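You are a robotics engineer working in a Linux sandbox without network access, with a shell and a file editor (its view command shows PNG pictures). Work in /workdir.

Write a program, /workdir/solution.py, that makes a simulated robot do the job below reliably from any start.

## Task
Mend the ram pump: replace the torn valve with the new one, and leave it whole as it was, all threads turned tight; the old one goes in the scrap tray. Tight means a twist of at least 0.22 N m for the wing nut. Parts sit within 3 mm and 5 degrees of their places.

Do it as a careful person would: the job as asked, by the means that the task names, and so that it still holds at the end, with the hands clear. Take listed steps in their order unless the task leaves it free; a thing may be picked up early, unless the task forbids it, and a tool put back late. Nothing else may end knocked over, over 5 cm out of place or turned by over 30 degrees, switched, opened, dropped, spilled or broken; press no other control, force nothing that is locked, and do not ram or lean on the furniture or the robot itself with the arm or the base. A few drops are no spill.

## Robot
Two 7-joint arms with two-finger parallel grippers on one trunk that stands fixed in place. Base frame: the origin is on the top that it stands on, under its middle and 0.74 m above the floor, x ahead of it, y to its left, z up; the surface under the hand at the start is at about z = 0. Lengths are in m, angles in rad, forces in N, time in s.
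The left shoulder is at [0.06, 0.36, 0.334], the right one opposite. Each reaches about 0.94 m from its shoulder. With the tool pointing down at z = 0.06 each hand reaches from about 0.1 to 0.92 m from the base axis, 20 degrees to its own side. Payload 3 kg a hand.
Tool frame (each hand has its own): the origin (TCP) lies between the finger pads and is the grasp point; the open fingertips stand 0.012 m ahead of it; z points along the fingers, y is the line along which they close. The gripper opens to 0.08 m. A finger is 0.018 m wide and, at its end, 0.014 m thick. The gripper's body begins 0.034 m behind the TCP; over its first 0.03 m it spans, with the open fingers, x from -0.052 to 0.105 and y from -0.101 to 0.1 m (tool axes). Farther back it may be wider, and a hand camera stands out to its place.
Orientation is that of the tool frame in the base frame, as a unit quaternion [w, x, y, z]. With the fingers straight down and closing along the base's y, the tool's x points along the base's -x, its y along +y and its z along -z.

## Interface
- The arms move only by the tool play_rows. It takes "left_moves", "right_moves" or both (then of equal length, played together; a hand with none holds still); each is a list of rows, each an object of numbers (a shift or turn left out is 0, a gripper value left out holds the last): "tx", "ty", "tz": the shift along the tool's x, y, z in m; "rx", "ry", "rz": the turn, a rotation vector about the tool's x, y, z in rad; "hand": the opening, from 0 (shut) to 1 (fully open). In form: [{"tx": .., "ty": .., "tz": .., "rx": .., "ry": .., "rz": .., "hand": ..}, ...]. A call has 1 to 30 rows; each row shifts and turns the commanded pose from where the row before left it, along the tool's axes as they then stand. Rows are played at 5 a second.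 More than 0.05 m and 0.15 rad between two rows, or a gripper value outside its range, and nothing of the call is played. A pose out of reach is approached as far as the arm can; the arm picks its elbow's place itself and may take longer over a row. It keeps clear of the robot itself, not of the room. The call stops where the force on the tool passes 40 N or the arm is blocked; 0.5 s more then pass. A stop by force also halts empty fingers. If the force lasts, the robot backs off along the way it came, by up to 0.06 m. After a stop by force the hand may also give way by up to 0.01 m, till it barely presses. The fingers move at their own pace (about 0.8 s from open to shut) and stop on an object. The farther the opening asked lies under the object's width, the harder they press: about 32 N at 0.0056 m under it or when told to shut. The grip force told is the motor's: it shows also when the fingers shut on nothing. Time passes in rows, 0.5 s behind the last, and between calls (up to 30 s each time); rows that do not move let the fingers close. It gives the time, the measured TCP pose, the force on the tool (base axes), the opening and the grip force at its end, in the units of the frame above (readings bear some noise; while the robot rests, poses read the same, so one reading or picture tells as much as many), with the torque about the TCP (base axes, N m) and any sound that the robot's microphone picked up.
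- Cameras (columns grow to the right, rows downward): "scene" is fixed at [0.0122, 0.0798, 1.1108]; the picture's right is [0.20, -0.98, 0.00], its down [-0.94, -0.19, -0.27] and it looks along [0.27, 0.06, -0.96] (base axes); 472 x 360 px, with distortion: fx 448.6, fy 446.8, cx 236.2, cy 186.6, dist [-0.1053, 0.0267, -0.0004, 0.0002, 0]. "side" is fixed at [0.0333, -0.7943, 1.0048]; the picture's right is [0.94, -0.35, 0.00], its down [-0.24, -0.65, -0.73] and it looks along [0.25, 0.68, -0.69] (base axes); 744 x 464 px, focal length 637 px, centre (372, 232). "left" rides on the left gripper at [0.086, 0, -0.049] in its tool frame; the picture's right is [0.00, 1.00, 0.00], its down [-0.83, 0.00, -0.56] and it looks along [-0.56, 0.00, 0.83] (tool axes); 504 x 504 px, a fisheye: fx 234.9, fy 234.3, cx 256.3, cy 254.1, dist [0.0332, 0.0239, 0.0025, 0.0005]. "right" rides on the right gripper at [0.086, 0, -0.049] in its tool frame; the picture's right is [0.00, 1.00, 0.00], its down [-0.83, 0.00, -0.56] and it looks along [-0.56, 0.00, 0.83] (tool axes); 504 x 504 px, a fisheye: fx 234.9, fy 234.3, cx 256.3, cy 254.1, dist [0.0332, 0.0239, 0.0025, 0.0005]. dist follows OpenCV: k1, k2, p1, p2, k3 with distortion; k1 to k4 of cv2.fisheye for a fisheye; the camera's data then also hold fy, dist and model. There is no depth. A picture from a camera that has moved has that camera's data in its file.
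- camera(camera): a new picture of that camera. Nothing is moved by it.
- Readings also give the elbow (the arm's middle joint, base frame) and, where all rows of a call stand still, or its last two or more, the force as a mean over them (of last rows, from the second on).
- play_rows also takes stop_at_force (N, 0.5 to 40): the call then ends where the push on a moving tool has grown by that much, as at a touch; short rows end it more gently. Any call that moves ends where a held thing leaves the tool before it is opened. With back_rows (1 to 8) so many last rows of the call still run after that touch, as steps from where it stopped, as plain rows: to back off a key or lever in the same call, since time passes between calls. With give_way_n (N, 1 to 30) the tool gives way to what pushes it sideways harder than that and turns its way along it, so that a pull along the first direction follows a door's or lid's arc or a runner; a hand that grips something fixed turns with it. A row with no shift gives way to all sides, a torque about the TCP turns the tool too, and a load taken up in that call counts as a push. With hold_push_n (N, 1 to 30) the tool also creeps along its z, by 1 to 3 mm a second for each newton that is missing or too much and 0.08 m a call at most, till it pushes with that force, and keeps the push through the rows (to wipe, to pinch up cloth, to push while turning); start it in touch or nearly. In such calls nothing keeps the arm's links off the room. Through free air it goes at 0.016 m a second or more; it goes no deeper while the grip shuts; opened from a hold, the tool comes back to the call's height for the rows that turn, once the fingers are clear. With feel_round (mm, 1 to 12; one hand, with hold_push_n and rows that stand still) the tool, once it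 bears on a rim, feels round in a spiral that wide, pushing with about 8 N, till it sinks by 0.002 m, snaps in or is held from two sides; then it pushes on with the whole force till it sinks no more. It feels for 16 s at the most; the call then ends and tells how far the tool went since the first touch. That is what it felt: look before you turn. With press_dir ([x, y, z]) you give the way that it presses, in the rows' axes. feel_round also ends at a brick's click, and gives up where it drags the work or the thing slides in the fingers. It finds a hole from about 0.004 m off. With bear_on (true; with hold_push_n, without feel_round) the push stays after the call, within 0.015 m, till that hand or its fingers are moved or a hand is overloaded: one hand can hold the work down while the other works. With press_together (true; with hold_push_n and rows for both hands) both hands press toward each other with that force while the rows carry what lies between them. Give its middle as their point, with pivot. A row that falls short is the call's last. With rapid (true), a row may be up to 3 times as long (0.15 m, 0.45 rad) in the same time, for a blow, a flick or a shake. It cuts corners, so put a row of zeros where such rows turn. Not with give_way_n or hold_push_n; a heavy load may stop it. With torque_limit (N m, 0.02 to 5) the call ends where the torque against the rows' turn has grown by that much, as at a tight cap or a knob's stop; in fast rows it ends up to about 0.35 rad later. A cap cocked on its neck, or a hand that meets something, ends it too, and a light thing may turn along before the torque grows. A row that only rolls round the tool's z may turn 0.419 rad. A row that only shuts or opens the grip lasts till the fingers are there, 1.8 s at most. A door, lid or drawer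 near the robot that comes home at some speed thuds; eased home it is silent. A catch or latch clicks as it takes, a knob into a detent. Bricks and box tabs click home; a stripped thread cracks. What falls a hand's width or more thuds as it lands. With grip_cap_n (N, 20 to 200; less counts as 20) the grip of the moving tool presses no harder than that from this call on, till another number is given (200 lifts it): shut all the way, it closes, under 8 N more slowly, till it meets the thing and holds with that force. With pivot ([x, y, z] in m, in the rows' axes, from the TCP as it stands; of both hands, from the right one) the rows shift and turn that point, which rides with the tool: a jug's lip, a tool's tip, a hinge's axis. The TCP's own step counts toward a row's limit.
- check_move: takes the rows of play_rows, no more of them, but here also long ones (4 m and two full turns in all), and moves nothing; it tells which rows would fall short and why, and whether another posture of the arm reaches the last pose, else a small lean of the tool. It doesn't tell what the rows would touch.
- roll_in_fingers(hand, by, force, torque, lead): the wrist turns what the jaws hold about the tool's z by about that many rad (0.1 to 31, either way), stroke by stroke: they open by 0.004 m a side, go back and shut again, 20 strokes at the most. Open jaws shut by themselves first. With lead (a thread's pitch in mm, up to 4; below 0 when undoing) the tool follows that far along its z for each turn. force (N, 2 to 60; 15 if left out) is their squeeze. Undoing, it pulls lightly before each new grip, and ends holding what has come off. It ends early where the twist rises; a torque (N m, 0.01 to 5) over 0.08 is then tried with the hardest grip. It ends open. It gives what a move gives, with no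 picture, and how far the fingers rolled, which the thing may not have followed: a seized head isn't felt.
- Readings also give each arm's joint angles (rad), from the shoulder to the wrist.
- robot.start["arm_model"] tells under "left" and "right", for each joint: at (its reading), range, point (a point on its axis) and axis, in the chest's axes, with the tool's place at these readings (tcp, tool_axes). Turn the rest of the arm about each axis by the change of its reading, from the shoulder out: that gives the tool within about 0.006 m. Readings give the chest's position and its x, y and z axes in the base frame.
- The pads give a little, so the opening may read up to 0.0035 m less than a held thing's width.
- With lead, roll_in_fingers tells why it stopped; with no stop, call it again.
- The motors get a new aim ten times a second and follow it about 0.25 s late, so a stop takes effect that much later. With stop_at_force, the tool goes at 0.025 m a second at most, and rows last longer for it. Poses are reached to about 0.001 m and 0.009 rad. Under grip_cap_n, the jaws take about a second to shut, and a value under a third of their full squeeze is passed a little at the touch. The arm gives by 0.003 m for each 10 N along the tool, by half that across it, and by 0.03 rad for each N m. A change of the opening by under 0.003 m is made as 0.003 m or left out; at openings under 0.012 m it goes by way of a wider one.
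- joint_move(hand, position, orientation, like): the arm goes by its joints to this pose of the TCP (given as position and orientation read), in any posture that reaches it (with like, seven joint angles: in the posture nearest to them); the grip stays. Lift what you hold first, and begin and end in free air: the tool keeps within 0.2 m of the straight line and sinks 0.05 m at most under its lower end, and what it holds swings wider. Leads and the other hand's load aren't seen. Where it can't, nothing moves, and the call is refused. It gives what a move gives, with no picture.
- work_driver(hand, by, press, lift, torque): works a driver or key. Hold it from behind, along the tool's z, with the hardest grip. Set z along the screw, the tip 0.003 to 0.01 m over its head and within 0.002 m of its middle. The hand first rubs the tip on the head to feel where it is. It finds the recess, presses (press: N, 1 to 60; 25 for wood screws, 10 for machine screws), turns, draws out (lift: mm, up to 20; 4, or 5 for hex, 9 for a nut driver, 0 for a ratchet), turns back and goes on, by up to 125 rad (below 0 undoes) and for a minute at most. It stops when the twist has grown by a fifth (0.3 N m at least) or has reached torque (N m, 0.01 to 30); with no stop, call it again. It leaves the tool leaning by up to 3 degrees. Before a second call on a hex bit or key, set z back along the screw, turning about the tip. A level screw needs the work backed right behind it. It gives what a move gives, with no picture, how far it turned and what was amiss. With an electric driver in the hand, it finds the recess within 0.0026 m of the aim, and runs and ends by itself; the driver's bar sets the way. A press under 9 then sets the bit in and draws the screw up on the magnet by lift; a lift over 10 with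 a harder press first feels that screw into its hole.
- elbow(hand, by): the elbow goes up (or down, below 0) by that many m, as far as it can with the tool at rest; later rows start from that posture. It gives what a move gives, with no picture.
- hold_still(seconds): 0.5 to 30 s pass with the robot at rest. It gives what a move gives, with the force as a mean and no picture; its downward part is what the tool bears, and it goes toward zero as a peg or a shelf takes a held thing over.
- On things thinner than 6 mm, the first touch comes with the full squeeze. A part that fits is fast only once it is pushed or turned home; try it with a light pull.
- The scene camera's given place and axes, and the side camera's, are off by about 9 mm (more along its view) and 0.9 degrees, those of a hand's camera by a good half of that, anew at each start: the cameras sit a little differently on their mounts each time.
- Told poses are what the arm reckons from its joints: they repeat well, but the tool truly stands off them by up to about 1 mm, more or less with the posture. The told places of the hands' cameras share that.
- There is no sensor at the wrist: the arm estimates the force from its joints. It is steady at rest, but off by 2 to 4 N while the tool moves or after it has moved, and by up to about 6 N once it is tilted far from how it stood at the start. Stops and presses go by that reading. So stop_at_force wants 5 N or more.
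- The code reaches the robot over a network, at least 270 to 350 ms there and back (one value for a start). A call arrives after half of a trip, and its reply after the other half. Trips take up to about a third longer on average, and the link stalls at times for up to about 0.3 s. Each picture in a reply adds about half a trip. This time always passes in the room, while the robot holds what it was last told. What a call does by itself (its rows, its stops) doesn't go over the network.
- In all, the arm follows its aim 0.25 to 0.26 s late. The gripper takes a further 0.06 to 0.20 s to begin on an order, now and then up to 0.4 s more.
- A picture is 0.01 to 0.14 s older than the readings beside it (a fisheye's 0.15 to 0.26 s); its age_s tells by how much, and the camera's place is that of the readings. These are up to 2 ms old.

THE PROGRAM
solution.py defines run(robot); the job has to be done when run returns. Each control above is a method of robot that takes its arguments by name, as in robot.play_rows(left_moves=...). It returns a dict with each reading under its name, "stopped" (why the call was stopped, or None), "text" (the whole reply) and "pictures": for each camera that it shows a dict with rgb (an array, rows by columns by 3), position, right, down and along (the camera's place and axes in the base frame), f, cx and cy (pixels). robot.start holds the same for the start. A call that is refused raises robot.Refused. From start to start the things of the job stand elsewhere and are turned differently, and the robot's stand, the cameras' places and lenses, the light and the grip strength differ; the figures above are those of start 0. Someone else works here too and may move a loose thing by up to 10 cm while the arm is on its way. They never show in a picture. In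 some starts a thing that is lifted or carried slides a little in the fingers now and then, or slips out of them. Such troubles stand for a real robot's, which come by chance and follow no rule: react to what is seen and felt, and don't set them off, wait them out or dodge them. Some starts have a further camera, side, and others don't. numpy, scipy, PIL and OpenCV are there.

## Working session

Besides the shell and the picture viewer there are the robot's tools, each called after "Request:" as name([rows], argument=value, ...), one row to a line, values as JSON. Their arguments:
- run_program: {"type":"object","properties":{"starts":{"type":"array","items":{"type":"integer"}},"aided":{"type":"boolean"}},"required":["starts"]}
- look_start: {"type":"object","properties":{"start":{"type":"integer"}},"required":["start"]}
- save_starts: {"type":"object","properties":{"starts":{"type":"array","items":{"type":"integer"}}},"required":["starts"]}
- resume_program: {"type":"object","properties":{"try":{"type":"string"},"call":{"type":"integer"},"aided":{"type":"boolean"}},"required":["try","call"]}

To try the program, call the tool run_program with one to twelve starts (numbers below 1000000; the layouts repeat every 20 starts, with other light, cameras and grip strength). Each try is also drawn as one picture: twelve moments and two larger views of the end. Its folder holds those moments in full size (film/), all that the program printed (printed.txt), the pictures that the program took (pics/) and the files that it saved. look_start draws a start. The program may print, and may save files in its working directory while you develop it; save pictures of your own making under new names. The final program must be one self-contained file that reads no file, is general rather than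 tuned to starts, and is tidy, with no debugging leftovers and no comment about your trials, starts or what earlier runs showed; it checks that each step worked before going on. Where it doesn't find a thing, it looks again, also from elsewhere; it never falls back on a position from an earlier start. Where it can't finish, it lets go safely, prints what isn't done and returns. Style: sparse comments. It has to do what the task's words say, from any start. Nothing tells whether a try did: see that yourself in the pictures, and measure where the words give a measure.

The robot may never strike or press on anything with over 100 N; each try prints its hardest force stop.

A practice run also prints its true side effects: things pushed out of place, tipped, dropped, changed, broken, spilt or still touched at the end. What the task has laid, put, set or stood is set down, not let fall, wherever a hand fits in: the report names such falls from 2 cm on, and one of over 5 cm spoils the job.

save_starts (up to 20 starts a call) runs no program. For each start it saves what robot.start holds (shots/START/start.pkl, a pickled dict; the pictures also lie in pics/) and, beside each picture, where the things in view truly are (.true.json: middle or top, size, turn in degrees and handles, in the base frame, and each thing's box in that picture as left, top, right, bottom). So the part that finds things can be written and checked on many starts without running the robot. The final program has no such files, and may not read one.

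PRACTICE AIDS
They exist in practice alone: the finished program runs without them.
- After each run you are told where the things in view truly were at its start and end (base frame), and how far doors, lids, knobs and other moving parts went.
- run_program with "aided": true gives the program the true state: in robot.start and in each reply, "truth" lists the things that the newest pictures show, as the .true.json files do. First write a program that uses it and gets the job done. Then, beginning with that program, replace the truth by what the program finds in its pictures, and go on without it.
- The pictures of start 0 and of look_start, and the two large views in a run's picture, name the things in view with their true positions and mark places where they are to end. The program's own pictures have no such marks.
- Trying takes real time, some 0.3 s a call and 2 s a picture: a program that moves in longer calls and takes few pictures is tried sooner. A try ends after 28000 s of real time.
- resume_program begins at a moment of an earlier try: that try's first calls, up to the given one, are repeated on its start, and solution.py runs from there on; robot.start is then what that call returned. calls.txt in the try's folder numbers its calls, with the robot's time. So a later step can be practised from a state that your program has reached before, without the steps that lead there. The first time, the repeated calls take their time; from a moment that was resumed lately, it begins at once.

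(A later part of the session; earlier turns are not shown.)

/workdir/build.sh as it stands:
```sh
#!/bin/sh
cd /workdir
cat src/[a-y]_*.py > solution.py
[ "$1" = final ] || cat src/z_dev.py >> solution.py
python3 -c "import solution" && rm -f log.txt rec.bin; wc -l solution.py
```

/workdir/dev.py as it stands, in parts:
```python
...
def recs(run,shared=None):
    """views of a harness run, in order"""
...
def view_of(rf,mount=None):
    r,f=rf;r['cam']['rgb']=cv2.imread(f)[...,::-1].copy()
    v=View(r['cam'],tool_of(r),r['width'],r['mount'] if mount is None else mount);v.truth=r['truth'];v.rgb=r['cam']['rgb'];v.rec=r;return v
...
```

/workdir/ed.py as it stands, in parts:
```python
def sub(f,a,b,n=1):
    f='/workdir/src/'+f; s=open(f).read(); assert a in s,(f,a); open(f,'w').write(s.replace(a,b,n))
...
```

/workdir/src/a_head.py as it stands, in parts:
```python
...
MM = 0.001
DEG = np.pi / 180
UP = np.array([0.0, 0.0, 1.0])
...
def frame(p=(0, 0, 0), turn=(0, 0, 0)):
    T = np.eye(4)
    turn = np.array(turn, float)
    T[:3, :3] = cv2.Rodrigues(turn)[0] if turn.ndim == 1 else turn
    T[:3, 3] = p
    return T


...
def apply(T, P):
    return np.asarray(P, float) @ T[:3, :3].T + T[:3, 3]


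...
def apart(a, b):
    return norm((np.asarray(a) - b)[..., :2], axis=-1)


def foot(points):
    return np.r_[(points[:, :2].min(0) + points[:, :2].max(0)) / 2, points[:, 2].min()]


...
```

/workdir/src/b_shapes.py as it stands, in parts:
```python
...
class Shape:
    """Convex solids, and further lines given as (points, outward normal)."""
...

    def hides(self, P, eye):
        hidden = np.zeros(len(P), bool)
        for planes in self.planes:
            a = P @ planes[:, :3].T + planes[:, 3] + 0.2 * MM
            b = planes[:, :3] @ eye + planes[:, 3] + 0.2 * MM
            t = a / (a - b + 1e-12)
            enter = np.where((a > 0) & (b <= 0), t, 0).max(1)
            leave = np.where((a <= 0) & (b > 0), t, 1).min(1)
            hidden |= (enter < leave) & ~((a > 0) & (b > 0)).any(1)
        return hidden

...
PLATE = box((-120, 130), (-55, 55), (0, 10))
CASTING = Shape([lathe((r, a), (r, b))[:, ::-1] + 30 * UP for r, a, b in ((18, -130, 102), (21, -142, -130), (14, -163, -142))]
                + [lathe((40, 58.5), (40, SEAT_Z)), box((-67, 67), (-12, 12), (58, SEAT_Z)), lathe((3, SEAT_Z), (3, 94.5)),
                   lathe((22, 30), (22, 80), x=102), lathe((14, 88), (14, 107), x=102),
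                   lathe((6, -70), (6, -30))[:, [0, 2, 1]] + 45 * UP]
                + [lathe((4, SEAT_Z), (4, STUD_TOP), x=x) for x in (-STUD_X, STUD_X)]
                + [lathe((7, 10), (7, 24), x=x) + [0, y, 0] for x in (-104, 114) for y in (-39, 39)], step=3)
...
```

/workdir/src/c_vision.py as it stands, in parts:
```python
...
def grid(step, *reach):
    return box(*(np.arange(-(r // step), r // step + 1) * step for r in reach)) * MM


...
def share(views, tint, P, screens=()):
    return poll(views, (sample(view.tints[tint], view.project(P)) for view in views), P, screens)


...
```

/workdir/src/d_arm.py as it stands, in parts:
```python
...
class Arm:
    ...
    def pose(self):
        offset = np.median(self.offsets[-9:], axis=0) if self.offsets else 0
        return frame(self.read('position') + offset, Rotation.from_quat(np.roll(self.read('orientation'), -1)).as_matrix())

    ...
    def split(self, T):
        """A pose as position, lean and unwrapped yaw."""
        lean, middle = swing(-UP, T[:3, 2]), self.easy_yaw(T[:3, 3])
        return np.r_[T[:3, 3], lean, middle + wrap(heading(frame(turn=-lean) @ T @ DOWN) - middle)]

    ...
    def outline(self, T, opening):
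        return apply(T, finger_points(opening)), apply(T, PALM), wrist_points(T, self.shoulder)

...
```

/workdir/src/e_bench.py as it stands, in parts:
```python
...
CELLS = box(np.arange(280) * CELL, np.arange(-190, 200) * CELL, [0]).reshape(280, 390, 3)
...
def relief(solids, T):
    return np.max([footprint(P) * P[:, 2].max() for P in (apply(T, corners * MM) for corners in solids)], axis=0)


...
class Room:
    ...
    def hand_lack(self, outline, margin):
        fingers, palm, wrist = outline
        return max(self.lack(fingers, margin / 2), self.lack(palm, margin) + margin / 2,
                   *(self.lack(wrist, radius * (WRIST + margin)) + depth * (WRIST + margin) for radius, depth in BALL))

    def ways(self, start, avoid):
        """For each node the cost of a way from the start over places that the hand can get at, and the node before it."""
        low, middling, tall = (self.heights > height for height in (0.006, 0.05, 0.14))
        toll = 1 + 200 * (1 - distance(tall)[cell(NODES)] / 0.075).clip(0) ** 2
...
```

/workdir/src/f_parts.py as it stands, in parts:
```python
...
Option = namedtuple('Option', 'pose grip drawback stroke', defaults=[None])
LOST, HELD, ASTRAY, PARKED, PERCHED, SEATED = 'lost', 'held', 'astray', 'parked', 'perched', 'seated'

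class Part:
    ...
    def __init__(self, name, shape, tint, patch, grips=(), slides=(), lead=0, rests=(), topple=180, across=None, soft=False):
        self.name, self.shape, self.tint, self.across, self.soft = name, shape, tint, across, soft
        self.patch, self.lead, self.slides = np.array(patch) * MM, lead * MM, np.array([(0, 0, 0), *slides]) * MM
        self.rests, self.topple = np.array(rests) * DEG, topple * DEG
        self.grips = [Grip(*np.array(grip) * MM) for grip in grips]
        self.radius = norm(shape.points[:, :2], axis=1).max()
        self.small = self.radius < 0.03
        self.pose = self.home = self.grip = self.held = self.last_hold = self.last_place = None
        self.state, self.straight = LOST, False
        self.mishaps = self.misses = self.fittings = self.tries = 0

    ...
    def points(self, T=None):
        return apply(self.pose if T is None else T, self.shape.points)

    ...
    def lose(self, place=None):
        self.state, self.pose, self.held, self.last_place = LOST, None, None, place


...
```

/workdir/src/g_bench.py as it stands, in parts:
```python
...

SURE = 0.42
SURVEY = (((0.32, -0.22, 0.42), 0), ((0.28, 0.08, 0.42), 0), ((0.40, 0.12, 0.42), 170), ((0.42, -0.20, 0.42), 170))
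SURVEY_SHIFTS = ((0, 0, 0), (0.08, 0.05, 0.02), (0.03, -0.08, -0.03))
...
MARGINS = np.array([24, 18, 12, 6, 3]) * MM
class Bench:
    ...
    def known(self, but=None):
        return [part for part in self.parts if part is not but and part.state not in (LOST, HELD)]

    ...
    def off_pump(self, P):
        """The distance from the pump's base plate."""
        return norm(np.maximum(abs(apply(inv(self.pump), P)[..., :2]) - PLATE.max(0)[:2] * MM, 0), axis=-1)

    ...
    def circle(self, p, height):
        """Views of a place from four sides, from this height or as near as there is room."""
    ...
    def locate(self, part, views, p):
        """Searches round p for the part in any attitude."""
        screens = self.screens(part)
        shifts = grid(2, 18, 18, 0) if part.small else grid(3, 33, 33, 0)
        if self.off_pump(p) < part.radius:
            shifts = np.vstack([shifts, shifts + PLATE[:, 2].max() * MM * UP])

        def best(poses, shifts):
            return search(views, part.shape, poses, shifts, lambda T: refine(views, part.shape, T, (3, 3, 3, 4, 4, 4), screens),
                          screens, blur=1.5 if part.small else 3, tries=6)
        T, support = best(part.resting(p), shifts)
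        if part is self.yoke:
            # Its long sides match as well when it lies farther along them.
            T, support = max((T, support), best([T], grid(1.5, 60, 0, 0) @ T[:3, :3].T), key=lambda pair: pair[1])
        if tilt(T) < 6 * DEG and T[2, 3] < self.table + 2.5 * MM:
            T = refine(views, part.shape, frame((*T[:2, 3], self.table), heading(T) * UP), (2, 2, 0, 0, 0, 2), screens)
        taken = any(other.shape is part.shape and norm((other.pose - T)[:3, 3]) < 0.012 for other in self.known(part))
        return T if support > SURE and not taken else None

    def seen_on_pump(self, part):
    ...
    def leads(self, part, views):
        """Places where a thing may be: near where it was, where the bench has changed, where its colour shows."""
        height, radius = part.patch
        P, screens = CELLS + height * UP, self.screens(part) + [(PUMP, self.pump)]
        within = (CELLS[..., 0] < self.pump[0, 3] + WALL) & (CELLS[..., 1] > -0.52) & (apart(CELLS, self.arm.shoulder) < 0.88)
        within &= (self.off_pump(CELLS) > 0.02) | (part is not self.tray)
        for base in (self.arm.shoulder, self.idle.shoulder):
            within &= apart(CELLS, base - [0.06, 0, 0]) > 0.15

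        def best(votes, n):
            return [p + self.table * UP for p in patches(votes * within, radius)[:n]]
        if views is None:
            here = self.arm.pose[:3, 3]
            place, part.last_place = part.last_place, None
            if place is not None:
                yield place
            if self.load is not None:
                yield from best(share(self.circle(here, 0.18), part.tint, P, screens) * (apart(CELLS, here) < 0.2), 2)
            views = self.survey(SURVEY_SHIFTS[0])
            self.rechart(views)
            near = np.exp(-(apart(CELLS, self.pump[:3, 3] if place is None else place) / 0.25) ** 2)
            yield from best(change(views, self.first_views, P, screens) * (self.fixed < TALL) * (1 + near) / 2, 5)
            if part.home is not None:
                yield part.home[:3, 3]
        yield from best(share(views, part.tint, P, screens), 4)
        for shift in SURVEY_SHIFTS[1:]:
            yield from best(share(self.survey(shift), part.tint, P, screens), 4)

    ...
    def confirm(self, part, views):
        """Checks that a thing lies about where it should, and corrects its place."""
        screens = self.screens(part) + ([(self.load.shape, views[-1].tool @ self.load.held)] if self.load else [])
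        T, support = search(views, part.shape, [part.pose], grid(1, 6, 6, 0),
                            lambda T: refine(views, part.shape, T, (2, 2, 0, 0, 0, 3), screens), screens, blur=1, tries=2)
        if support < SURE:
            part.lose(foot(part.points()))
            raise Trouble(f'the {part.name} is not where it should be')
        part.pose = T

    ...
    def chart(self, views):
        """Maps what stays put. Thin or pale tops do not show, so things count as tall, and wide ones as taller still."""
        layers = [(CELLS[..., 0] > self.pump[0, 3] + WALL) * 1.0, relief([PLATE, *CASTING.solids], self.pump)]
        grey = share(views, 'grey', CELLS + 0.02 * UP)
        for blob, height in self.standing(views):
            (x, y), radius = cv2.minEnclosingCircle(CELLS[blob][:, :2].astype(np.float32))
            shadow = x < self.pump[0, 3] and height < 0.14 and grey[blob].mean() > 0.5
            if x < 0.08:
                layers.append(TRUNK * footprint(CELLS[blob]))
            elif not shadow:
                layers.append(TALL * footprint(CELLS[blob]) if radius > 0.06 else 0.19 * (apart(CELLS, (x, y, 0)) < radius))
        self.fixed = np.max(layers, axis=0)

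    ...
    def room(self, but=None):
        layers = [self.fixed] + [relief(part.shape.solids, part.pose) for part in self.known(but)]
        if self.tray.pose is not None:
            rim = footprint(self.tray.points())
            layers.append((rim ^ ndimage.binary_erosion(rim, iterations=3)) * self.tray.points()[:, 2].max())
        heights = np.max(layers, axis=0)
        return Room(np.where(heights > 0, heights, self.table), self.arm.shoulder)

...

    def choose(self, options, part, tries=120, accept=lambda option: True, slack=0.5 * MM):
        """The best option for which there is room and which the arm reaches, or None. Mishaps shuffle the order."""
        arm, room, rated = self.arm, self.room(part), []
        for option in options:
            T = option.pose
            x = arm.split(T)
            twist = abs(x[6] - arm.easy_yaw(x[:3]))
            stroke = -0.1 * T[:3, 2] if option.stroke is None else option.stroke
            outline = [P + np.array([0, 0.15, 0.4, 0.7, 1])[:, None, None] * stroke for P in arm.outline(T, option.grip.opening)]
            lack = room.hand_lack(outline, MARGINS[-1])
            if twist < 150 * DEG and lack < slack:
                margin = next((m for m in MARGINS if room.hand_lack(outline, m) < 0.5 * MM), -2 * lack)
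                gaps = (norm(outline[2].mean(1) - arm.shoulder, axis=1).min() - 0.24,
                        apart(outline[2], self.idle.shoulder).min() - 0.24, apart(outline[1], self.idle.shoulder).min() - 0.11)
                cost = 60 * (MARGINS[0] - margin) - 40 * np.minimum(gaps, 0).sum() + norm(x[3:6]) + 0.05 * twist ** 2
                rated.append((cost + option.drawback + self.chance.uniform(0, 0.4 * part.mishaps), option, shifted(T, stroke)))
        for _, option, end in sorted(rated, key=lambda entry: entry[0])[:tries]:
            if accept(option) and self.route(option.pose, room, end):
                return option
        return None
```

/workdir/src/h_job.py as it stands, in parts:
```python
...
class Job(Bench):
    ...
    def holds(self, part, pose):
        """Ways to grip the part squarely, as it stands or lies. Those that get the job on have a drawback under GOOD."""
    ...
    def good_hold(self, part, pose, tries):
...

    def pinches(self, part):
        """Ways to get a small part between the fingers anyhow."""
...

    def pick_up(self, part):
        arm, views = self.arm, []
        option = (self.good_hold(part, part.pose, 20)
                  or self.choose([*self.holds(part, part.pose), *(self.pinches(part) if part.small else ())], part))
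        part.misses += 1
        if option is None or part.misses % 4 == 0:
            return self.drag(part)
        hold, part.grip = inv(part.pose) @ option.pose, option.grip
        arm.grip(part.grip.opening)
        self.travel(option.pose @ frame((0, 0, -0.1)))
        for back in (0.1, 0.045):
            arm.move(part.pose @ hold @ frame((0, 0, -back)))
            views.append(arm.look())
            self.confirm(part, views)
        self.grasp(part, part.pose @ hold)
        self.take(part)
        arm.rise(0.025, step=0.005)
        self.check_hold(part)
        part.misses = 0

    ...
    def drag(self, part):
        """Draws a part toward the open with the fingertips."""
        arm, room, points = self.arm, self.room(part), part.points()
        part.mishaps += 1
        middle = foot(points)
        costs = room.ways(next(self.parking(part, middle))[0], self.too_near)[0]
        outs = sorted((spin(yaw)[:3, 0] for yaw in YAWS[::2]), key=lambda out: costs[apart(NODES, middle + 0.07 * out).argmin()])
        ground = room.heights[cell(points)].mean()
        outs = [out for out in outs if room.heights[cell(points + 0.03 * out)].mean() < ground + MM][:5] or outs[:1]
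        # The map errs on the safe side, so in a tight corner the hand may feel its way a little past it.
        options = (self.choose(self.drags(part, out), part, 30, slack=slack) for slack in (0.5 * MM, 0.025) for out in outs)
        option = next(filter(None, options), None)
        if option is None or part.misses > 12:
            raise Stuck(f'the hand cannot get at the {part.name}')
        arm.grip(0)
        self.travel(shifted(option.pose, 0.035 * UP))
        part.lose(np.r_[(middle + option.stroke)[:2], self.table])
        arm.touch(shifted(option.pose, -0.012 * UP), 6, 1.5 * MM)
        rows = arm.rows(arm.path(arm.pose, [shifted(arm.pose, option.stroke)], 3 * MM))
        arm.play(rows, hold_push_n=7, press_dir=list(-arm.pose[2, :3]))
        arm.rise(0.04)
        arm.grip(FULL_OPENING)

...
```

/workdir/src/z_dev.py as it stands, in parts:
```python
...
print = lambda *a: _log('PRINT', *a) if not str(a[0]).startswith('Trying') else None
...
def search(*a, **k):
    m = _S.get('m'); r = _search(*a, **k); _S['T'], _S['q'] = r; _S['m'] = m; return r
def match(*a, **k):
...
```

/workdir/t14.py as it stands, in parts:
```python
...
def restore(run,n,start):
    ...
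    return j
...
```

```bash
cd /workdir && cat t14.py t42.py dev.py then.py ed.py
```

```text
from t9 import *
def restore(run,n,start):
    d=pickle.load(open(f'runs/{run}/state_{n}.pkl','rb')); j=Job(Fake(start))
    j.pump,j.fixed,j.table,j.scrapped=d['pump'],d['fixed'].astype(float).round(3),d['table'],d['scrapped']; j.arm.mount[:]=d['mount']
    for q,s in zip(j.parts+[j.tray],d['parts']):
        for k in s: setattr(q,k,s[k])
        q.grip=s['grip'] and Grip(*s['grip'])
    return j
if __name__=='__main__':
    j=restore('020_start3',206,3); v=view_of([r for r in recs('020_start3') if r[0]['n']==206][0]); setpose(j,v.tool,v.width)
    print(j.arm.split(v.tool)*np.r_[1e3,1e3,1e3,[1/DEG]*4])
    for T in j.route(tool_at((.6447,-.1502,.0445),30*DEG),j.room())[:16]: print(j.arm.split(T)[[0,1,2,6]]*[1e3,1e3,1e3,1/DEG],end=' ')
from t16 import *
def why(j,part,opts):
    room=j.room(part); arm=j.arm; out=[]
    for o in opts:
        T=o.pose; x=arm.split(T)
        outline=[P-np.array([0,0.015,0.04,0.1])[:,None,None]*T[:3,2] for P in arm.outline(T,o.grip.opening)]
        m=3*MM; res=[]
        for P,discs in zip(outline,([(m/2,0)],[(m,m/2)],[(a*(WRIST+m),b*(WRIST+m)) for a,b in BALL])):
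            rr=[]
            for mm,add in discs:
                l=room.lack(P,mm)+add; n=2*round(mm/CELL)+1; d=room.tops[n][cell(P)]-P[...,2]; k=np.unravel_index(d.argmax(),d.shape)
                rr.append((round(l*1e3),int(k[0]),tuple((P[k]*1e3).round().astype(int).tolist())))
            res.append(max(rr))
        out.append((max(r[0] for r in res),np.round(x*np.r_[1e3,1e3,1e3,[1/DEG]*4]).astype(int).tolist(),round(float(o.drawback),1),[r if r[0]>0 else '' for r in res]))
    return out
def table(j,part,opts,n=12):
    for r in sorted(why(j,part,opts),key=lambda r:r[0])[:n]: print(r)
if __name__=='__main__':
    j=restore('040_start151',451,11); part=j.fresh
    table(j,part,list(j.holds(part,part.pose)),14)
    j=restore('040_start154',553,14); part=j.yoke; R=recs('040_start154'); v=view_of([r for r in R if r[0]['n']<=553][-1]); setpose(j,v.tool,v.width)
    def choose(opts,part): table(j,part,opts,14); raise SystemExit
    j.choose=choose; j.drag(part)
import glob,pickle,sys,time
src=''.join(open(f).read() for f in sorted(glob.glob('/workdir/src/[a-y]_*.py')))
exec(compile(src,'main','exec'))
np.set_printoptions(precision=2,suppress=True,linewidth=200)
def load(run,mount=None):
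    mount=MOUNT.copy() if mount is None else mount;out={}
    for r in pickle.load(open(f'/workdir/runs/{run}/rec.pkl','rb')):
        r['cam']['rgb']=cv2.imdecode(r['png'],1); v=View(r['cam'],r['read']['right_width'],mount); v.truth=r['truth'];v.read=r['read'];v.rgb=r['cam']['rgb'];out[r['tag']]=v
    return out
def truths(V): return {t['name']:t for v in V.values() for t in v.truth}
def pos(t): return np.array(t.get('centre',t.get('top')))
def draw(v,items,c,hw=(60,45),sc=3,gain=1.3):
    u=v.project(np.array(c,float)).astype(int);x,y=np.clip(u-hw,0,504-2*np.array(hw));w,h=2*hw[0],2*hw[1]
    im=cv2.resize(np.clip(v.rgb[y:y+h,x:x+w,::-1]*gain,0,255).astype(np.uint8),None,fx=sc,fy=sc,interpolation=cv2.INTER_CUBIC)
    for sh,T,bl in items:
        for p in (v.contour(sh,T,bl)[1]-[x,y]+0.5)*sc-0.5:
            if 0<=p[0]<im.shape[1]-1 and 0<=p[1]<im.shape[0]-1: im[int(p[1]):int(p[1])+1+(sc>2),int(p[0]):int(p[0])+1+(sc>2)]=(255,255,0)
    return im
def tile(ims,cols,out='/workdir/m0.png'):
    H=max(i.shape[0] for i in ims); W=max(i.shape[1] for i in ims)
    M=np.zeros((H*((len(ims)+cols-1)//cols),W*cols,3),np.uint8)
    for k,i in enumerate(ims): M[k//cols*H:k//cols*H+i.shape[0],k%cols*W:k%cols*W+i.shape[1]]=i
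    cv2.imwrite(out,M)
def recs(run,shared=None):
    """views of a harness run, in order"""
    import os
    f=open(f'/workdir/runs/{run}/rec.bin','rb');R=[]
    while True:
        try:R.append(pickle.load(f))
        except EOFError:break
    files=[p for p in sorted(glob.glob(f'/workdir/runs/{run}/pics/*_right.png'),key=lambda p:int(os.path.basename(p).split('_')[0])) if not os.path.basename(p).startswith('000')]
    files=files[-len(R):]
    return list(zip(R,files))
def view_of(rf,mount=None):
    r,f=rf;r['cam']['rgb']=cv2.imread(f)[...,::-1].copy()
    v=View(r['cam'],tool_of(r),r['width'],r['mount'] if mount is None else mount);v.truth=r['truth'];v.rgb=r['cam']['rgb'];v.rec=r;return v
def tool_of(r):
    p=r['cam']; R=Rotation.from_matrix(np.array([p[k] for k in ('right','down','along')]).T@MOUNT[:3,:3].T).as_matrix()
    return frame(p['position']-R@(r['lever'] if r.get('lever') is not None else MOUNT[:3,3]),R)
part=self.fresh; arm=self.arm; seen=[]
def acc(o): seen.append(o); return False
self.choose([*self.holds(part,part.pose),*self.pinches(part)],part,60,acc)
_log('here',arm.split(arm.pose)*np.r_[1e3,1e3,1e3,[1/DEG]*4])
rb=arm.robot; room=self.room(part)
for o in seen[:8]:
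    _log('OPT',arm.split(o.pose)*np.r_[1e3,1e3,1e3,[1/DEG]*4],o.drawback)
def reaches(*goals):
    rows = arm.rows(arm.path(arm.pose, goals[:-3:1 + len(goals) // 22] + goals[-3:], 0.4, 1))
    r=rb.check_move(right_moves=rows[:30]); _log(len(rows),str({k:v for k,v in r.items() if k!='pictures' and k!='truth'})[:500])
    P=arm.pose
    _log([tuple(np.round(arm.split(g)[[0,1,2,6]]*[1e3,1e3,1e3,1/DEG]).astype(int).tolist()) for g in goals[:-3:1 + len(goals) // 22] + goals[-3:]])
    return False
arm.reaches=reaches
for o in seen[:2]: self.route(o.pose,room,o.pose@frame((0,0,-.1)))
raise _Stop()
def sub(f,a,b,n=1):
    f='/workdir/src/'+f; s=open(f).read(); assert a in s,(f,a); open(f,'w').write(s.replace(a,b,n))
def between(f,a,b,new):
    f='/workdir/src/'+f; s=open(f).read(); i=s.index(a); j=s.index(b,i) if b else len(s); open(f,'w').write(s[:i]+new+s[j:])
```

```bash
cd /workdir && awk '($1>=372 && $1<=580) || ($1>=752 && $1<=852) || ($1>=1200 && $1<=1260)' runs/045_start173/log.txt | grep -v "close_on\| J \[" | cut -c1-200 | head -90
```

```text
 373  536   check_hold held(-0.1 0.0 13.3 lean -0.1 0.3) q0.79 alt 0.80 held(-0.3 0.1 12.9 lean 0.1 0.4) ok w29.9 TRUE-est [ 0.8  0.  -0.1] tilt 0/0
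 373  536  > park yoke
 374  536   choose [ 495.  -285.2   12.6    0.2    0.2   -0.    60. ] open 50 db 4.1
 376  544   . {} z171.1 F [-1.6, 1.4, -0.4] Mz 0.04 w 0.0 heard: thud | stopped in row 21 (right hand): the held thing left the tool
 376  544   !! TROUBLE in park : a move was stopped: stopped in row 21 (right hand): the held thing left the tool; the commanded pose is now the measured one | q0.80 tool (305.2 -138.2 171.1 y-107 t17
 376  544  > recover 
 378  546  > hunt yoke
 394  566   locate False q0.39 at (303.1 -126.4 10.0 y52 t7.4) TRUE-est [ 3.3 -0.7  9.1] tilt 164/7
 411  601   !! UNWIND [ 41 -56  12 228   6 141  51] None
 428  621   locate False q0.39 at (303.7 -125.5 9.2 y52 t7.8) TRUE-est [ 2.6 -1.5  9.9] tilt 164/8
 444  644   locate False q0.15 at (237.7 154.2 181.9 y90 t8.6) TRUE-est [  70.  -281.2 -162.8] tilt 164/9
 461  669   locate False q0.24 at (337.6 -218.8 -1.7 y83 t12.0) TRUE-est [-29.6  91.7  20.8] tilt 164/12
 480  695   locate False q0.15 at (25.5 -35.5 1.0 y89 t16.4) TRUE-est [280.1 -91.3  18.2] tilt 164/16
 498  719   locate True q0.49 at (307.5 169.8 0.1 y90 t9.8) TRUE-est [  -1.3 -296.8   19. ] tilt 164/10
 498  719  hunt (307.7 169.6 0.6 y90 t6.8) astray TRUE-est [  -1.3 -296.6   18.5] tilt 164/7
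 514  740  seen_on_pump True q0.71
 514  740  > pick_up yoke
 514  740   > drag yoke
 515  740    choose [309.8 189.8  30.1 -10.7  44.4   0.   -7.3] open 0 db -1.6
 520  757    . {'stop_at_force': 6} z29.5 F [-1.0, -0.5, 3.6] Mz 0.07 w 0.0 stopped in row 26 TOUCH
 521  763    . {'hold_push_n': 7, 'press_dir': [np.float64(-0.6648461022917104), np.float64(0.24980543968630275), np.float64(0.7039722313917316)]} z17.4 F [-8.4, 5.0, 7.5] Mz 0.1 w 0.0 
 524  768  > hunt yoke
 541  787   locate False q0.22 at (340.2 168.5 -3.4 y90 t8.7) TRUE-est [ -32.4 -295.5   22.4] tilt 164/9
 571  836   locate True q0.74 at (306.1 -127.9 18.1 y53 t15.1) TRUE-est [ 0.7 -0.4  1. ] tilt 164/15
 571  836  hunt (306.1 -127.9 18.1 y53 t15.1) astray TRUE-est [ 0.7 -0.4  1. ] tilt 164/15
 574  844  !! UNWIND [ 41 -56  12 228   6 141  51] None
 758 1110   check_hold held(-0.1 -0.4 92.6 lean 0.2 0.3) q0.61 alt 0.63 held(0.4 -0.8 90.4 lean 0.5 0.4) ok w56.9 TRUE-est [ 1.  -0.9  0.4] tilt 0/0
 758 1110  > fit air dome
 761 1114   . {} z149.1 F [0.2, 0.6, 1.1] Mz 0.04 w 0.0 stopped in row 6 (right hand): the held thing left the tool
 761 1114   !! TROUBLE in lower_home : a move was stopped: stopped in row 6 (right hand): the held thing left the tool; the commanded pose is now the measured one | q0.63 tool (410.7 147.1 149.2 y-116
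 761 1114  > recover 
 763 1118  > hunt air dome
 779 1137   locate True q0.69 at (443.1 162.7 0.3 y0 t0.1) TRUE-est [ 1.  -0.8 -0.3] tilt 0/0
 779 1137  hunt (442.9 162.8 -0.7 y0 t0.0) astray TRUE-est [ 1.1 -0.8  0.7] tilt 0/0
 780 1137  choose [442.9 162.8  91.8   0.    0.   -0.  165. ] open 80 db 0.1
 780 1137  > pick_up air dome
 781 1137   choose [442.9 162.8  91.8   0.    0.   -0.  120. ] open 80 db 0.2
 787 1149   confirm air dome q0.70 TRUE-est [ 1.4 -1.1  0.7] tilt 0/0
 790 1152   confirm air dome q0.70 TRUE-est [ 1.4 -1.3  0.7] tilt 0/0
 791 1156   . {'stop_at_force': 8} z90.1 F [-0.3, 0.2, 0.1] Mz 0.18 w 0.0799 
 799 1165   check_hold held(0.6 0.0 91.3 lean -0.0 0.0) q0.60 alt 0.62 held(0.7 0.1 89.6 lean 0.4 -0.1) ok w57.2 TRUE-est [ 1.1 -1.2 -0.1] tilt 0/0
 799 1165  > fit air dome
 808 1176   check_hold held(1.1 0.1 90.9 lean -0.2 0.1) q0.64 alt 0.66 held(1.6 0.0 89.9 lean -0.1 0.0) ok w57.2 TRUE-est [ 1.2 -0.3 -0.6] tilt 0/0
 813 1184   . {'stop_at_force': 7} z160.8 F [-0.7, 0.5, -4.3] Mz 0.07 w 0.0572 stopped in row 8 TOUCH
 815 1185   check_hold held(1.1 0.0 90.4 lean -0.1 0.1) q0.68 alt 0.68 held(1.3 0.0 89.8 lean 0.3 0.0) ok w57.2 TRUE-est [ 1.1 -0.5 -0.5] tilt 0/0
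 815 1185   lower_home off home [-0.1  0.3  1.2] F[-0.8  0.3 -4.6]
 819 1189   confirm air dome q0.67 TRUE-est [ 0.3 -0.7  0.7] tilt 0/0
 819 1189  > pick_up yoke
 820 1189   choose [ 449.6 -373.7   12.8    0.     0.    -0.    90.1] open 50 db 0.1
 827 1200   confirm yoke q0.85 TRUE-est [ 0.7 -0.3  0.7] tilt 180/0
 830 1202   confirm yoke q0.43 TRUE-est [29.7 52.7  0.7] tilt 180/0
 831 1207   . {'stop_at_force': 8} z22.2 F [-0.5, 0.1, 0.4] Mz 0.13 w 0.05 stopped in row 16 TOUCH
 831 1207   !! TROUBLE in pick_up : the fingers met something at the yoke | q0.43 tool (449.4 -374.6 22.3 y-90 t179.7) w 0.05 [ -27   35   13  268  -45   11 -126]
 831 1207  > recover 
 833 1210  > hunt yoke
 849 1228   locate True q0.76 at (478.5 -320.8 -0.6 y91 t1.5) 
 849 1228  hunt (478.3 -320.8 -0.7 y91 t0.0) astray 
 852 1239  !! UNWIND [ 41 -56  12 228   6 141  51] None
1202 1739    see_nut h1.36 y61.8 q0.65 TRUE-est [ 0.9 -0.2  0.7] tilt 0/0
1212 1753    see_nut h1.39 y-118.7 q0.67 TRUE-est [ 0.9 -0.2  1. ] tilt 0/0
1219 1763    . {} z205.8 F [-0.6, 1.8, -1.0] Mz -0.04 w 0.0157 stopped in row 5 (right hand): the held thing left the tool
1219 1763    !! TROUBLE in screw : a move was stopped: stopped in row 5 (right hand): the held thing left the tool; the commanded pose is now the measured one | q0.67 tool (269.0 175.9 206.0 y-88 t179
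1219 1763  > recover 
1221 1766  > hunt wing nut
1237 1785   seen_on_pump True q0.70
1237 1785  hunt (269.0 175.2 192.3 y61 t0.5) seated TRUE-est [ 0.9 -0.2  0.2] tilt 0/0
1237 1785  > tighten 
1242 1792   see_nut h1.14 y60.9 q0.73 TRUE-est [ 0.9 -0.2  0.2] tilt 0/0
1247 1800   . {'torque_limit': 0.6} z206.8 F [-0.1, -0.1, 0.5] Mz 0.17 w 0.0157 stopped in row 7 (right hand): the torque grew by the amount asked
1250 1804   wrench True y25.5 h0.90
1252 1806   see_nut h1.30 y57.1 q0.71 TRUE-est [ 0.9 -0.2  0.1] tilt 0/0
1258 1813   see_nut h-0.05 y110.5 q0.69 TRUE-est [ 0.7 -0.2 -0. ] tilt 0/0
```

```bash
cd /workdir && cat > t52.py <<'E'
import glob,re,collections,numpy as np
D=collections.defaultdict(list)
for f in glob.glob('runs/04[0-9]_start*/log.txt'):
    cur=None
    for l in open(f):
        m=re.search(r'> (\w+) (.*)',l)
        if m and m[2].strip(): cur=m[2].strip()
        e=re.search(r'TRUE-est \[(.*?)\]',l); 
        if not e: continue
        err=np.linalg.norm([float(x) for x in e[1].split()])
        m=re.search(r'confirm (.*?) q(-?[\d.]+)',l)
        if m: D['confirm',m[1],err<5].append(float(m[2]))
        m=re.search(r'locate \w+ q(-?[\d.]+)',l)
        if m: D['locate',cur,err<5].append(float(m[1]))
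        m=re.search(r'check_hold .*? q(-?[\d.]+) alt (-?[\d.]+)',l)
        if m: D['hold',cur,err<5].append(max(float(m[1]),float(m[2])))
for k in sorted(D,key=str):
    v=np.sort(D[k]); print(k,len(v),v[:6] if k[2] else v[::-1][:6],'med',np.median(v))
E
python3 t52.py
```

```text
('confirm', 'air dome', np.True_) 148 [0.58 0.59 0.59 0.6  0.6  0.6 ] med 0.67
('confirm', 'new valve', np.True_) 108 [0.66 0.66 0.67 0.67 0.67 0.68] med 0.8
('confirm', 'scrap tray', np.True_) 62 [0.65 0.69 0.69 0.7  0.71 0.71] med 0.75
('confirm', 'wing nut', np.True_) 205 [0.5  0.51 0.53 0.53 0.53 0.53] med 0.62
('confirm', 'yoke', np.False_) 3 [0.44 0.44 0.43] med 0.44
('confirm', 'yoke', np.True_) 169 [0.48 0.54 0.59 0.6  0.6  0.61] med 0.71
('hold', 'air dome', np.True_) 149 [0.56 0.57 0.57 0.58 0.59 0.59] med 0.67
('hold', 'new valve', np.True_) 98 [0.53 0.53 0.54 0.54 0.56 0.57] med 0.66
('hold', 'torn valve', np.True_) 62 [0.34 0.38 0.38 0.4  0.4  0.4 ] med 0.45
('hold', 'wing nut', np.True_) 314 [0.47 0.51 0.59 0.59 0.6  0.6 ] med 0.69
('hold', 'yoke', np.False_) 1 [0.36] med 0.36
('hold', 'yoke', np.True_) 161 [0.55 0.56 0.57 0.57 0.58 0.58] med 0.72
('locate', 'air dome', np.False_) 1 [0.08] med 0.08
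('locate', 'air dome', np.True_) 3 [0.64 0.66 0.69] med 0.66
('locate', 'new valve', np.False_) 21 [0.3  0.23 0.23 0.23 0.21 0.2 ] med 0.18
('locate', 'new valve', np.True_) 56 [0.71 0.71 0.77 0.77 0.77 0.77] med 0.84
('locate', 'scrap tray', np.False_) 23 [0.41 0.4  0.4  0.4  0.4  0.39] med 0.36
('locate', 'scrap tray', np.True_) 32 [0.74 0.75 0.76 0.77 0.77 0.77] med 0.795
('locate', 'torn valve', np.True_) 31 [0.54 0.55 0.55 0.56 0.57 0.57] med 0.6
('locate', 'wing nut', np.False_) 7 [0.16 0.15 0.06 0.05 0.04 0.04] med 0.05
('locate', 'wing nut', np.True_) 12 [0.56 0.56 0.56 0.58 0.58 0.58] med 0.59
('locate', 'yoke', np.False_) 13 [0.49 0.46 0.46 0.45 0.44 0.39] med 0.39
('locate', 'yoke', np.True_) 14 [0.56 0.69 0.7  0.7  0.74 0.74] med 0.755
```

```bash
cd /workdir && cat t9.py | head -30; cat t16.py | head -20; grep -n "locate .* yoke\|> hunt yoke" runs/04[0-9]_start*/log.txt | head -20
```

```text
from dev import *
np.set_printoptions(precision=0,suppress=True,linewidth=220)
class Fake:
    def __init__(s,n): s.start=pickle.load(open(f'shots/{n}/start.pkl','rb'))
    def check_move(s,**k): assert len(k['right_moves'])<=30; return {}
def setpose(j,T,w):
    j.arm.state=dict(j.arm.state,right_position=T[:3,3],right_orientation=np.roll(Rotation.from_matrix(T[:3,:3]).as_quat(),1),right_width=w)
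def job(run,n):
    R=recs(run); k=[i for i,r in enumerate(R) if 'take_stock' not in r[0]['stack']][0]; m=R[k][0]['mount']; V=[view_of(r,m) for r in R[:k]]
    j=Job(Fake(n)); p=R[k][0]['pump']; sc=[match(V[:9],CASTING,T,[(PUMP,T)],blur=1)[0] for T in (p,p@spin(np.pi))]
    p=(p,p@spin(np.pi))[int(np.argmax(sc))]; print(run,np.round(np.array(sc)*100),round(heading(p)/DEG),end=' ')
    j.find_pump=lambda:(setattr(j,'pump',p),V[:9])[1]
    def hunt(part,views):
        part.pose=R[k][0]['tray'] if part is j.tray else R[k][0]['parts'][5][1]; part.state=ASTRAY
        import itertools as it
        print('rank',[i for i,q in enumerate(it.islice(j.leads(part,views),2)) if apart(q,part.pose[:3,3])<.02] if 0 else '',end='')
        return V[9:] if part is j.tray else []
    j.hunt=hunt; j.take_stock(); return j
if __name__=='__main__':
  ims=[]
  for n in (1,2,3,4,6,9,10,11):
    j=job('019_start%d'%n,n); ways=[]; t0=time.time()
    for part in (*j.nuts[::-1],j.yoke,j.dome,j.torn):
        part.grip=part.grips[0]; T=tool_at(apply(part.pose,part.grip.height*UP),j.pump_yaw(part)); part.held=inv(T)@part.pose; part.state=HELD
        setpose(j,shifted(T,(part.lead+.012+(.0075 if part in j.nuts else 0))*UP),part.grip.span)
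        if part is j.torn: opts=[Option(T,part.grip,4*abs(x)) for x in (0,-.025,.025) for T in j.stances(part,apply(j.tray.pose,(x,0,.004)))]
        else: opts=[Option(T,part.grip,6*tilt(T@part.held)+c) for pl,c in j.parking(part,T[:3,3]) for T in j.stances(part,pl)]
        g=j.choose(opts,part).pose; r=j.route(shifted(g,.03*UP),j.room()); ways.append(np.array([T[:3,3] for T in r]))
        print(round(norm(j.arm.split(g)[3:6])/DEG),'z%d'%(ways[-1][:,2].max()*1e3),end=', ')
        part.pose=g@part.held;part.held=None;part.state=PARKED
from t14 import *
import sys
def stock(run,n=13):
    R=recs(run); V=[view_of(r,R[9][0]['mount']) for r in R[:n]]; j=Job(Fake(0)); j.pump=R[9][0]['pump']; j.table=j.pump[2,3]
    T={t['name']:t for v in V for t in v.truth}
    return j,V,T
def cm(h): return cv2.applyColorMap((np.clip(h/.3,0,1)**.5*255).astype(np.uint8),cv2.COLORMAP_TURBO)
if __name__=='__main__':
  ims=[]
  for n in (0,6,10,11,9,4):
    j,V,T=stock('023_start%d'%n); j.chart(V[:9])
    for h in (carve(V[:9]),j.fixed):
        im=cm(h)
        for k in ('ram scrap','scrap tray','tin oiler','leaflet'):
            if k in T: cv2.drawMarker(im,tuple(int(c) for c in cell(pos(T[k]))[::-1]),(255,255,255),0,8)
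        ims.append(im[::-1,::-1])
  tile(ims,4)
runs/040_start149/log.txt:109: 368  553  > hunt yoke
runs/040_start149/log.txt:120: 414  624  > hunt yoke
runs/040_start149/log.txt:131: 456  687  > hunt yoke
runs/040_start149/log.txt:152: 517  770  > hunt yoke
runs/040_start152/log.txt:110: 371  563  > hunt yoke
runs/040_start152/log.txt:130: 429  642  > hunt yoke
runs/040_start152/log.txt:142: 475  715  > hunt yoke
runs/040_start152/log.txt:240: 730 1082  > hunt yoke
runs/040_start152/log.txt:251: 773 1149  > hunt yoke
runs/040_start153/log.txt:197: 611  922  > hunt yoke
runs/040_start153/log.txt:218: 673 1005  > hunt yoke
runs/040_start154/log.txt:109: 371  537  > hunt yoke
runs/040_start154/log.txt:117: 425  616  > hunt yoke
runs/040_start154/log.txt:124: 463  673  > hunt yoke
runs/042_start154/log.txt:3: 371    0  > hunt yoke
runs/043_start154/log.txt:3: 371    0  > hunt yoke
runs/043_start154/log.txt:16: 449  663  > hunt yoke
runs/043_start154/log.txt:28: 495  735  > hunt yoke
runs/043_start154/log.txt:41: 592  885  > hunt yoke
runs/044_start160/log.txt:176: 544  790  > hunt yoke
```

```bash
cd /workdir && mkdir -p old/v5 && cp src/*.py old/v5/ && cat > e1.py <<'E'
from ed import *
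sub('f_parts.py',"""        self.small = self.radius < 0.03
""","""        self.small = self.radius < 0.03
        self.sure = 0.5 if across == 0 else SURE  # straight edges match by chance more readily
""")
sub('g_bench.py',"SURE = 0.42\n","")
sub('f_parts.py',"LOST, HELD,","SURE = 0.42\nLOST, HELD,")
sub('g_bench.py',"""            # Its long sides match as well when it lies farther along them.
            T, support = max((T, support), best([T], grid(1.5, 60, 0, 0) @ T[:3, :3].T), key=lambda pair: pair[1])
""","""            # Its long sides match nearly as well when it lies farther along them, or propped on something.
            propped = [T @ frame(turn=(0, a * DEG, 0)) for a in range(-24, 25, 8)]
            along = (grid(2, 60, 0, 0) @ T[:3, :3].T)[:, None] + grid(4, 0, 0, 12) + 0.012 * UP
            T, support = max((T, support), best(propped, along.reshape(-1, 3)), key=lambda pair: pair[1])
""")
sub('g_bench.py',"""        return T if support > SURE and not taken else None
""","""        points = part.points(T)
        sunk = ((self.off_pump(points) == 0) & (points[:, 2] < self.table + 5 * MM)).mean() > 0.2
        return T if support > part.sure and not taken and not sunk else None
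""")
sub('g_bench.py',"""        if support < SURE:
            part.lose(foot""","""        if support < part.sure:
            part.lose(foot""")
E
python3 e1.py && cat > t53.py <<'E'
from t14 import *
import re,os
np.set_printoptions(precision=1,suppress=True)
for d in sorted(glob.glob('runs/04[0-9]_start*')):
    run=d[5:]; cur=None; todo=[]
    for l in open(d+'/log.txt'):
        m=re.search(r'> hunt (.*)',l)
        if m: cur=m[1].strip()
        m=re.match(r'\s*(\d+).*locate (\w+) q(-?[\d.]+)',l)
        if m and cur=='yoke': todo.append((int(m[1]),m[2],m[3]))
    if not todo: continue
    R=recs(run); states=sorted(int(re.search(r'state_(\d+)',f)[1]) for f in glob.glob(d+'/state_*'))
    for n,ok,q in todo:
        j=restore(run,max(s for s in states if s<=n),0)
        V=[view_of(r) for r in R if n-17<r[0]['n']<=n and 'circle' in r[0]['stack']][-4:]
        p=np.r_[V[-1].tool[:2,3],j.table]; got=[]
        _s=search
        import t14,dev
        def s2(*a,**k):
            r=_s(*a,**k); got.append(r); return r
        Job.locate.__globals__['search']=s2
        t0=time.time(); T=j.locate(j.yoke,V,p); Job.locate.__globals__['search']=_s
        B,qq=max(got,key=lambda r:r[1])
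        tr=[t for v in V for t in (v.truth or []) if t['name']=='yoke bar']
        print(run,n,'was',ok,q,'now',T is not None,'%.2f'%qq,(np.array(tr[-1]['centre'])-apply(B,(0,0,.005)))*1e3 if tr else '', '%.0fs'%(time.time()-t0))
E
python3 t53.py
```

```text
040_start149 387 was True 0.74 now True 0.74 [-0.8  0.2  0. ] 3s
040_start149 430 was True 0.69 now True 0.69 [-0.1  0.1  0.4] 4s
040_start149 472 was True 0.70 now True 0.70 [-0.8 -0.3  0.4] 4s
040_start149 533 was True 0.45 now True 0.74 [-1.2 -0.  -0.4] 4s
040_start149 664 was True 0.62 now False 0.10 [ 144.7 -189.2   -0.2] 3s
040_start152 387 was True 0.46 now True 0.77 [ 0.1 -1.2  0.3] 3s
040_start152 445 was True 0.44 now True 0.76 [-0.1 -0.5  0.6] 3s
040_start152 492 was True 0.75 now True 0.75 [ 0.  -0.7  0.4] 4s
040_start152 590 was True 0.61 now False 0.16 [ 452.4 -267.4    2.6] 4s
040_start152 747 was True 0.56 now True 0.77 [-0.7 -0.3  0.9] 4s
040_start152 789 was True 0.77 now True 0.77 [ 0.  -0.4  0.4] 3s
040_start153 629 was True 0.76 now True 0.76 [-0.4 -0.4  0.1] 4s
040_start153 689 was True 0.46 now True 0.78 [-0.5 -0.5  0.5] 3s
040_start154 496 was False 0.10 now False 0.17 [-230.4  -55.5    6.2] 3s
040_start154 512 was False 0.19 now False 0.25 [-179.1  129.8    3. ] 3s
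040_start154 536 was True 0.80 now True 0.80 [ 0.6  0.2 -1.2] 3s
043_start154 421 was True 0.80 now True 0.80 [ 0.4 -0.1 -1.9] 3s
043_start154 467 was True 0.76 now True 0.76 [-0.2 -0.1  0. ] 3s
043_start154 515 was False 0.30 now False 0.30  3s
043_start154 545 was False 0.20 now False 0.20  3s
043_start154 563 was True 0.76 now True 0.76  3s
043_start154 610 was True 0.77 now True 0.77 [-0.3 -0.3  0.2] 3s
044_start160 560 was True 0.79 now True 0.79 [-0.4 -0.9  0.1] 3s
044_start163 572 was True 0.70 now True 0.70 [ 0.2 -0.4  0.6] 3s
045_start173 394 was False 0.39 now True 0.70 [ 0.7 -0.7  1.1] 3s
045_start173 428 was False 0.39 now True 0.72 [ 0.7 -0.7  0.8] 3s
045_start173 444 was False 0.15 now True 0.52 [  36.4 -251.3    9.7] 3s
045_start173 461 was False 0.24 now False 0.24 [-73.2  91.1  12.7] 3s
045_start173 480 was False 0.15 now False 0.27 [ 107.3 -187.4   12.6] 3s
045_start173 498 was True 0.49 now False 0.50 [  -1.3 -296.6   18.5] 3s
045_start173 541 was False 0.22 now False 0.26 [ -32.1 -295.5   20.2] 3s
045_start173 571 was True 0.74 now True 0.74 [ 0.7 -0.4  0.9] 3s
045_start173 699 was True 0.64 now False 0.22 [ 112.2 -155.5    4. ] 3s
045_start173 849 was True 0.76 now True 0.76  3s
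```

```bash
cd /workdir && cat > e1.py <<'E'
from ed import *
sub('g_bench.py',"""        points = part.points(T)
        sunk = ((self.off_pump(points) == 0) & (points[:, 2] < self.table + 5 * MM)).mean() > 0.2
""","""        sunk = BODY.contains(part.points(inv(self.pump) @ T)).mean() > 0.08
""")
sub('b_shapes.py',"""    def hides(self, P, eye):""","""    def contains(self, P):
        return np.any([(P @ planes[:, :3].T + planes[:, 3] < -2 * MM).all(1) for planes in self.planes], axis=0)

    def hides(self, P, eye):""")
sub('b_shapes.py',"RIM = [","BODY = Shape([PLATE - 10 * UP * (PLATE[:, 2:] == 0), *CASTING.solids], step=30)\nRIM = [")
sub('g_bench.py',"relief([PLATE, *CASTING.solids], self.pump)","relief(BODY.solids, self.pump)")
E
python3 e1.py && sed -i "s/print(run,n,'was'/print('sunk %.2f'%BODY.contains(j.yoke.points(inv(j.pump)@B)).mean(),B[:3,3]*1e3,tilt(B)\/\/DEG,run,n,'was'/; s/runs\/04\[0-9\]_start\*/runs\/04[35]_start1[57][34]/" t53.py && python3 t53.py
```

```text
sunk 0.00 [393.5 159.1   1.9] 1.0 043_start154 421 was True 0.80 now True 0.80 [ 0.4 -0.1 -1.9] 3s
sunk 0.00 [442.1 113.1  -0. ] 1.0 043_start154 467 was True 0.76 now True 0.76 [-0.2 -0.1  0. ] 3s
sunk 0.00 [492.7 101.    1.6] 9.0 043_start154 515 was False 0.30 now False 0.30  3s
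sunk 0.00 [575.6 173.1  -6. ] 3.0 043_start154 545 was False 0.20 now False 0.20  3s
sunk 0.00 [461.9 101.9   0.8] 3.0 043_start154 563 was True 0.76 now True 0.76  4s
sunk 0.00 [515.2  67.3  -0.2] 1.0 043_start154 610 was True 0.77 now True 0.77 [-0.3 -0.3  0.2] 4s
sunk 0.00 [ 306.  -127.6   18.1] 15.0 045_start173 394 was False 0.39 now True 0.70 [ 0.7 -0.7  1.1] 3s
sunk 0.00 [ 306.  -127.6   18.4] 15.0 045_start173 428 was False 0.39 now True 0.72 [ 0.7 -0.7  0.8] 3s
sunk 0.23 [270.3 124.4   9.3] 3.0 045_start173 444 was False 0.15 now False 0.52 [  36.4 -251.3    9.7] 3s
sunk 0.00 [ 382.1 -218.1    6.6] 21.0 045_start173 461 was False 0.24 now False 0.24 [-73.2  91.1  12.7] 3s
sunk 0.00 [199.4  60.4   6.4] 3.0 045_start173 480 was False 0.15 now False 0.27 [ 107.3 -187.4   12.6] 3s
sunk 0.30 [307.7 169.6   0.5] 7.0 045_start173 498 was True 0.49 now False 0.50 [  -1.3 -296.6   18.5] 3s
sunk 0.00 [339.9 168.7  -1.2] 8.0 045_start173 541 was False 0.22 now False 0.26 [ -32.1 -295.5   20.2] 3s
sunk 0.00 [ 306.1 -127.9   18.3] 15.0 045_start173 571 was True 0.74 now True 0.74 [ 0.7 -0.4  0.9] 3s
sunk 0.00 [ 337.1 -219.4   -4. ] 7.0 045_start173 699 was True 0.64 now False 0.22 [ 112.2 -155.5    4. ] 3s
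sunk 0.00 [ 478.5 -320.8   -0.6] 1.0 045_start173 849 was True 0.76 now True 0.76  3s
```

```bash
cd /workdir && cat > e1.py <<'E'
from ed import *
sub('h_job.py',"""    def pick_up(self, part):
        arm, views = self.arm, []
        option = (self.good_hold(part, part.pose, 20)
                  or self.choose([*self.holds(part, part.pose), *(self.pinches(part) if part.small else ())], part))
        part.misses += 1
""","""    def in_the_way(self, part):
        \"\"\"A loose part that stands close beside this one and can be taken away, or None.\"\"\"
        for other in self.known(part):
            points = other.points()
            close = apart(points, foot(part.points())).min() < 0.03 + 0.6 * points[:, 2].max()
            if close and not other.on_pump and other is not self.torn and self.good_hold(other, other.pose, 10):
                return other
        return None

    def pick_up(self, part):
        arm, views = self.arm, []
        part.misses += 1
        option = self.good_hold(part, part.pose, 20)
        other = self.in_the_way(part) if option is None and part.misses < 4 else None
        if other:
            return self.pick_up(other)
        option = option or self.choose([*self.holds(part, part.pose), *(self.pinches(part) if part.small else ())], part)
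""")
sub('g_bench.py',"""            here = self.arm.pose[:3, 3]
            place, part.last_place = part.last_place, None
            if place is not None:
                yield place
            if self.load is not None:
                yield from best(share(self.circle(here, 0.18), part.tint, P, screens) * (apart(CELLS, here) < 0.2), 2)
""","""            place, part.last_place = part.last_place, None
            if place is not None:
                yield place
                yield from best(share(self.circle(place, 0.18), part.tint, P, screens) * (apart(CELLS, place) < 0.15), 2)
""")
sub('g_bench.py',"""            lack = room.hand_lack(outline, MARGINS[-1])
            if twist < 150 * DEG and lack < slack:
                margin = next((m for m in MARGINS if room.hand_lack(outline, m) < 0.5 * MM), -2 * lack)
                gaps = (norm(outline[2].mean(1) - arm.shoulder, axis=1).min() - 0.24,
                        apart(outline[2], self.idle.shoulder).min() - 0.24, apart(outline[1], self.idle.shoulder).min() - 0.11)
""","""            fingers, palm, wrist = outline
            if twist < 150 * DEG and room.hand_lack((fingers + slack * UP, palm + slack * UP, wrist), MARGINS[-1]) < 0.5 * MM:
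                margin = next((m for m in MARGINS if room.hand_lack(outline, m) < 0.5 * MM), None)
                margin = margin or -2 * room.hand_lack(outline, MARGINS[-1])
                gaps = (norm(wrist.mean(1) - arm.shoulder, axis=1).min() - 0.24, wrist[..., 2].min() - 0.12,
                        apart(wrist, self.idle.shoulder).min() - 0.24, apart(palm, self.idle.shoulder).min() - 0.11)
""")
sub('g_bench.py',"accept=lambda option: True, slack=0.5 * MM):","accept=lambda option: True, slack=0.0):")
sub('h_job.py',"for slack in (0.5 * MM, 0.025)","for slack in (0, 0.025)")
E
python3 e1.py && ./build.sh && echo '{"troubles":20,"last":120,"state":"/workdir/runs/045_start178/state_471.pkl"}' > cfg.json; ls runs/045_start178/state_4*; sed -n '468,473p' runs/045_start178/calls.txt | cut -c1-150
```

```text
1696 solution.py
runs/045_start178/state_404.pkl
runs/045_start178/state_421.pkl
runs/045_start178/state_437.pkl
runs/045_start178/state_471.pkl
468 697.5 s check_move
469 700.4 s play_rows
470 701.4 s play_rows
471 701.8 s camera
472 705.6 s check_move
473 706.0 s check_move
```

Request:
resume_program(try="045_start178", call=471, aided=true)

```text
start 178: the program ran to its end; ended at 1527 s after 572 calls; force stops 0; side effects: none; picture: runs/046_start178/film.png
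truly, at the start (base frame, m): new valve middle [0.164, 0.152, 0.011], turned 171.0 degrees; air dome middle [0.32, 0.17, 0.132], turned -90.0 degrees; yoke bar middle [0.32, 0.17, 0.187], turned -90.0 degrees; wing nut middle [0.32, 0.225, 0.202], turned -90.0 degrees; wing nut middle [0.32, 0.115, 0.202], turned -90.0 degrees; ram scrap top [0.303, -0.187, 0.004], turned -83.0 degrees; leaflet middle [0.554, 0.346, 0.133], turned -70.0 degrees; tin oiler middle [0.45, -0.03, 0.088], turned -86.0 degrees
truly, at the end (base frame, m): new valve middle [0.321, 0.169, 0.081], turned 71.0 degrees; air dome middle [0.32, 0.17, 0.132], turned -158.0 degrees; yoke bar middle [0.32, 0.17, 0.187], turned -90.0 degrees; wing nut middle [0.32, 0.225, 0.202], turned -102.0 degrees; wing nut middle [0.32, 0.115, 0.202], turned -124.0 degrees; torn valve middle [0.305, -0.189, 0.015], turned -99.0 degrees; ram scrap top [0.303, -0.187, 0.004], turned -83.0 degrees; tin oiler middle [0.45, -0.03, 0.088], turned -86.0 degrees; leaflet middle [0.554, 0.346, 0.133], turned -70.0 degrees; scrap tray middle [0.303, -0.187, 0.014], turned -83.0 degrees
```

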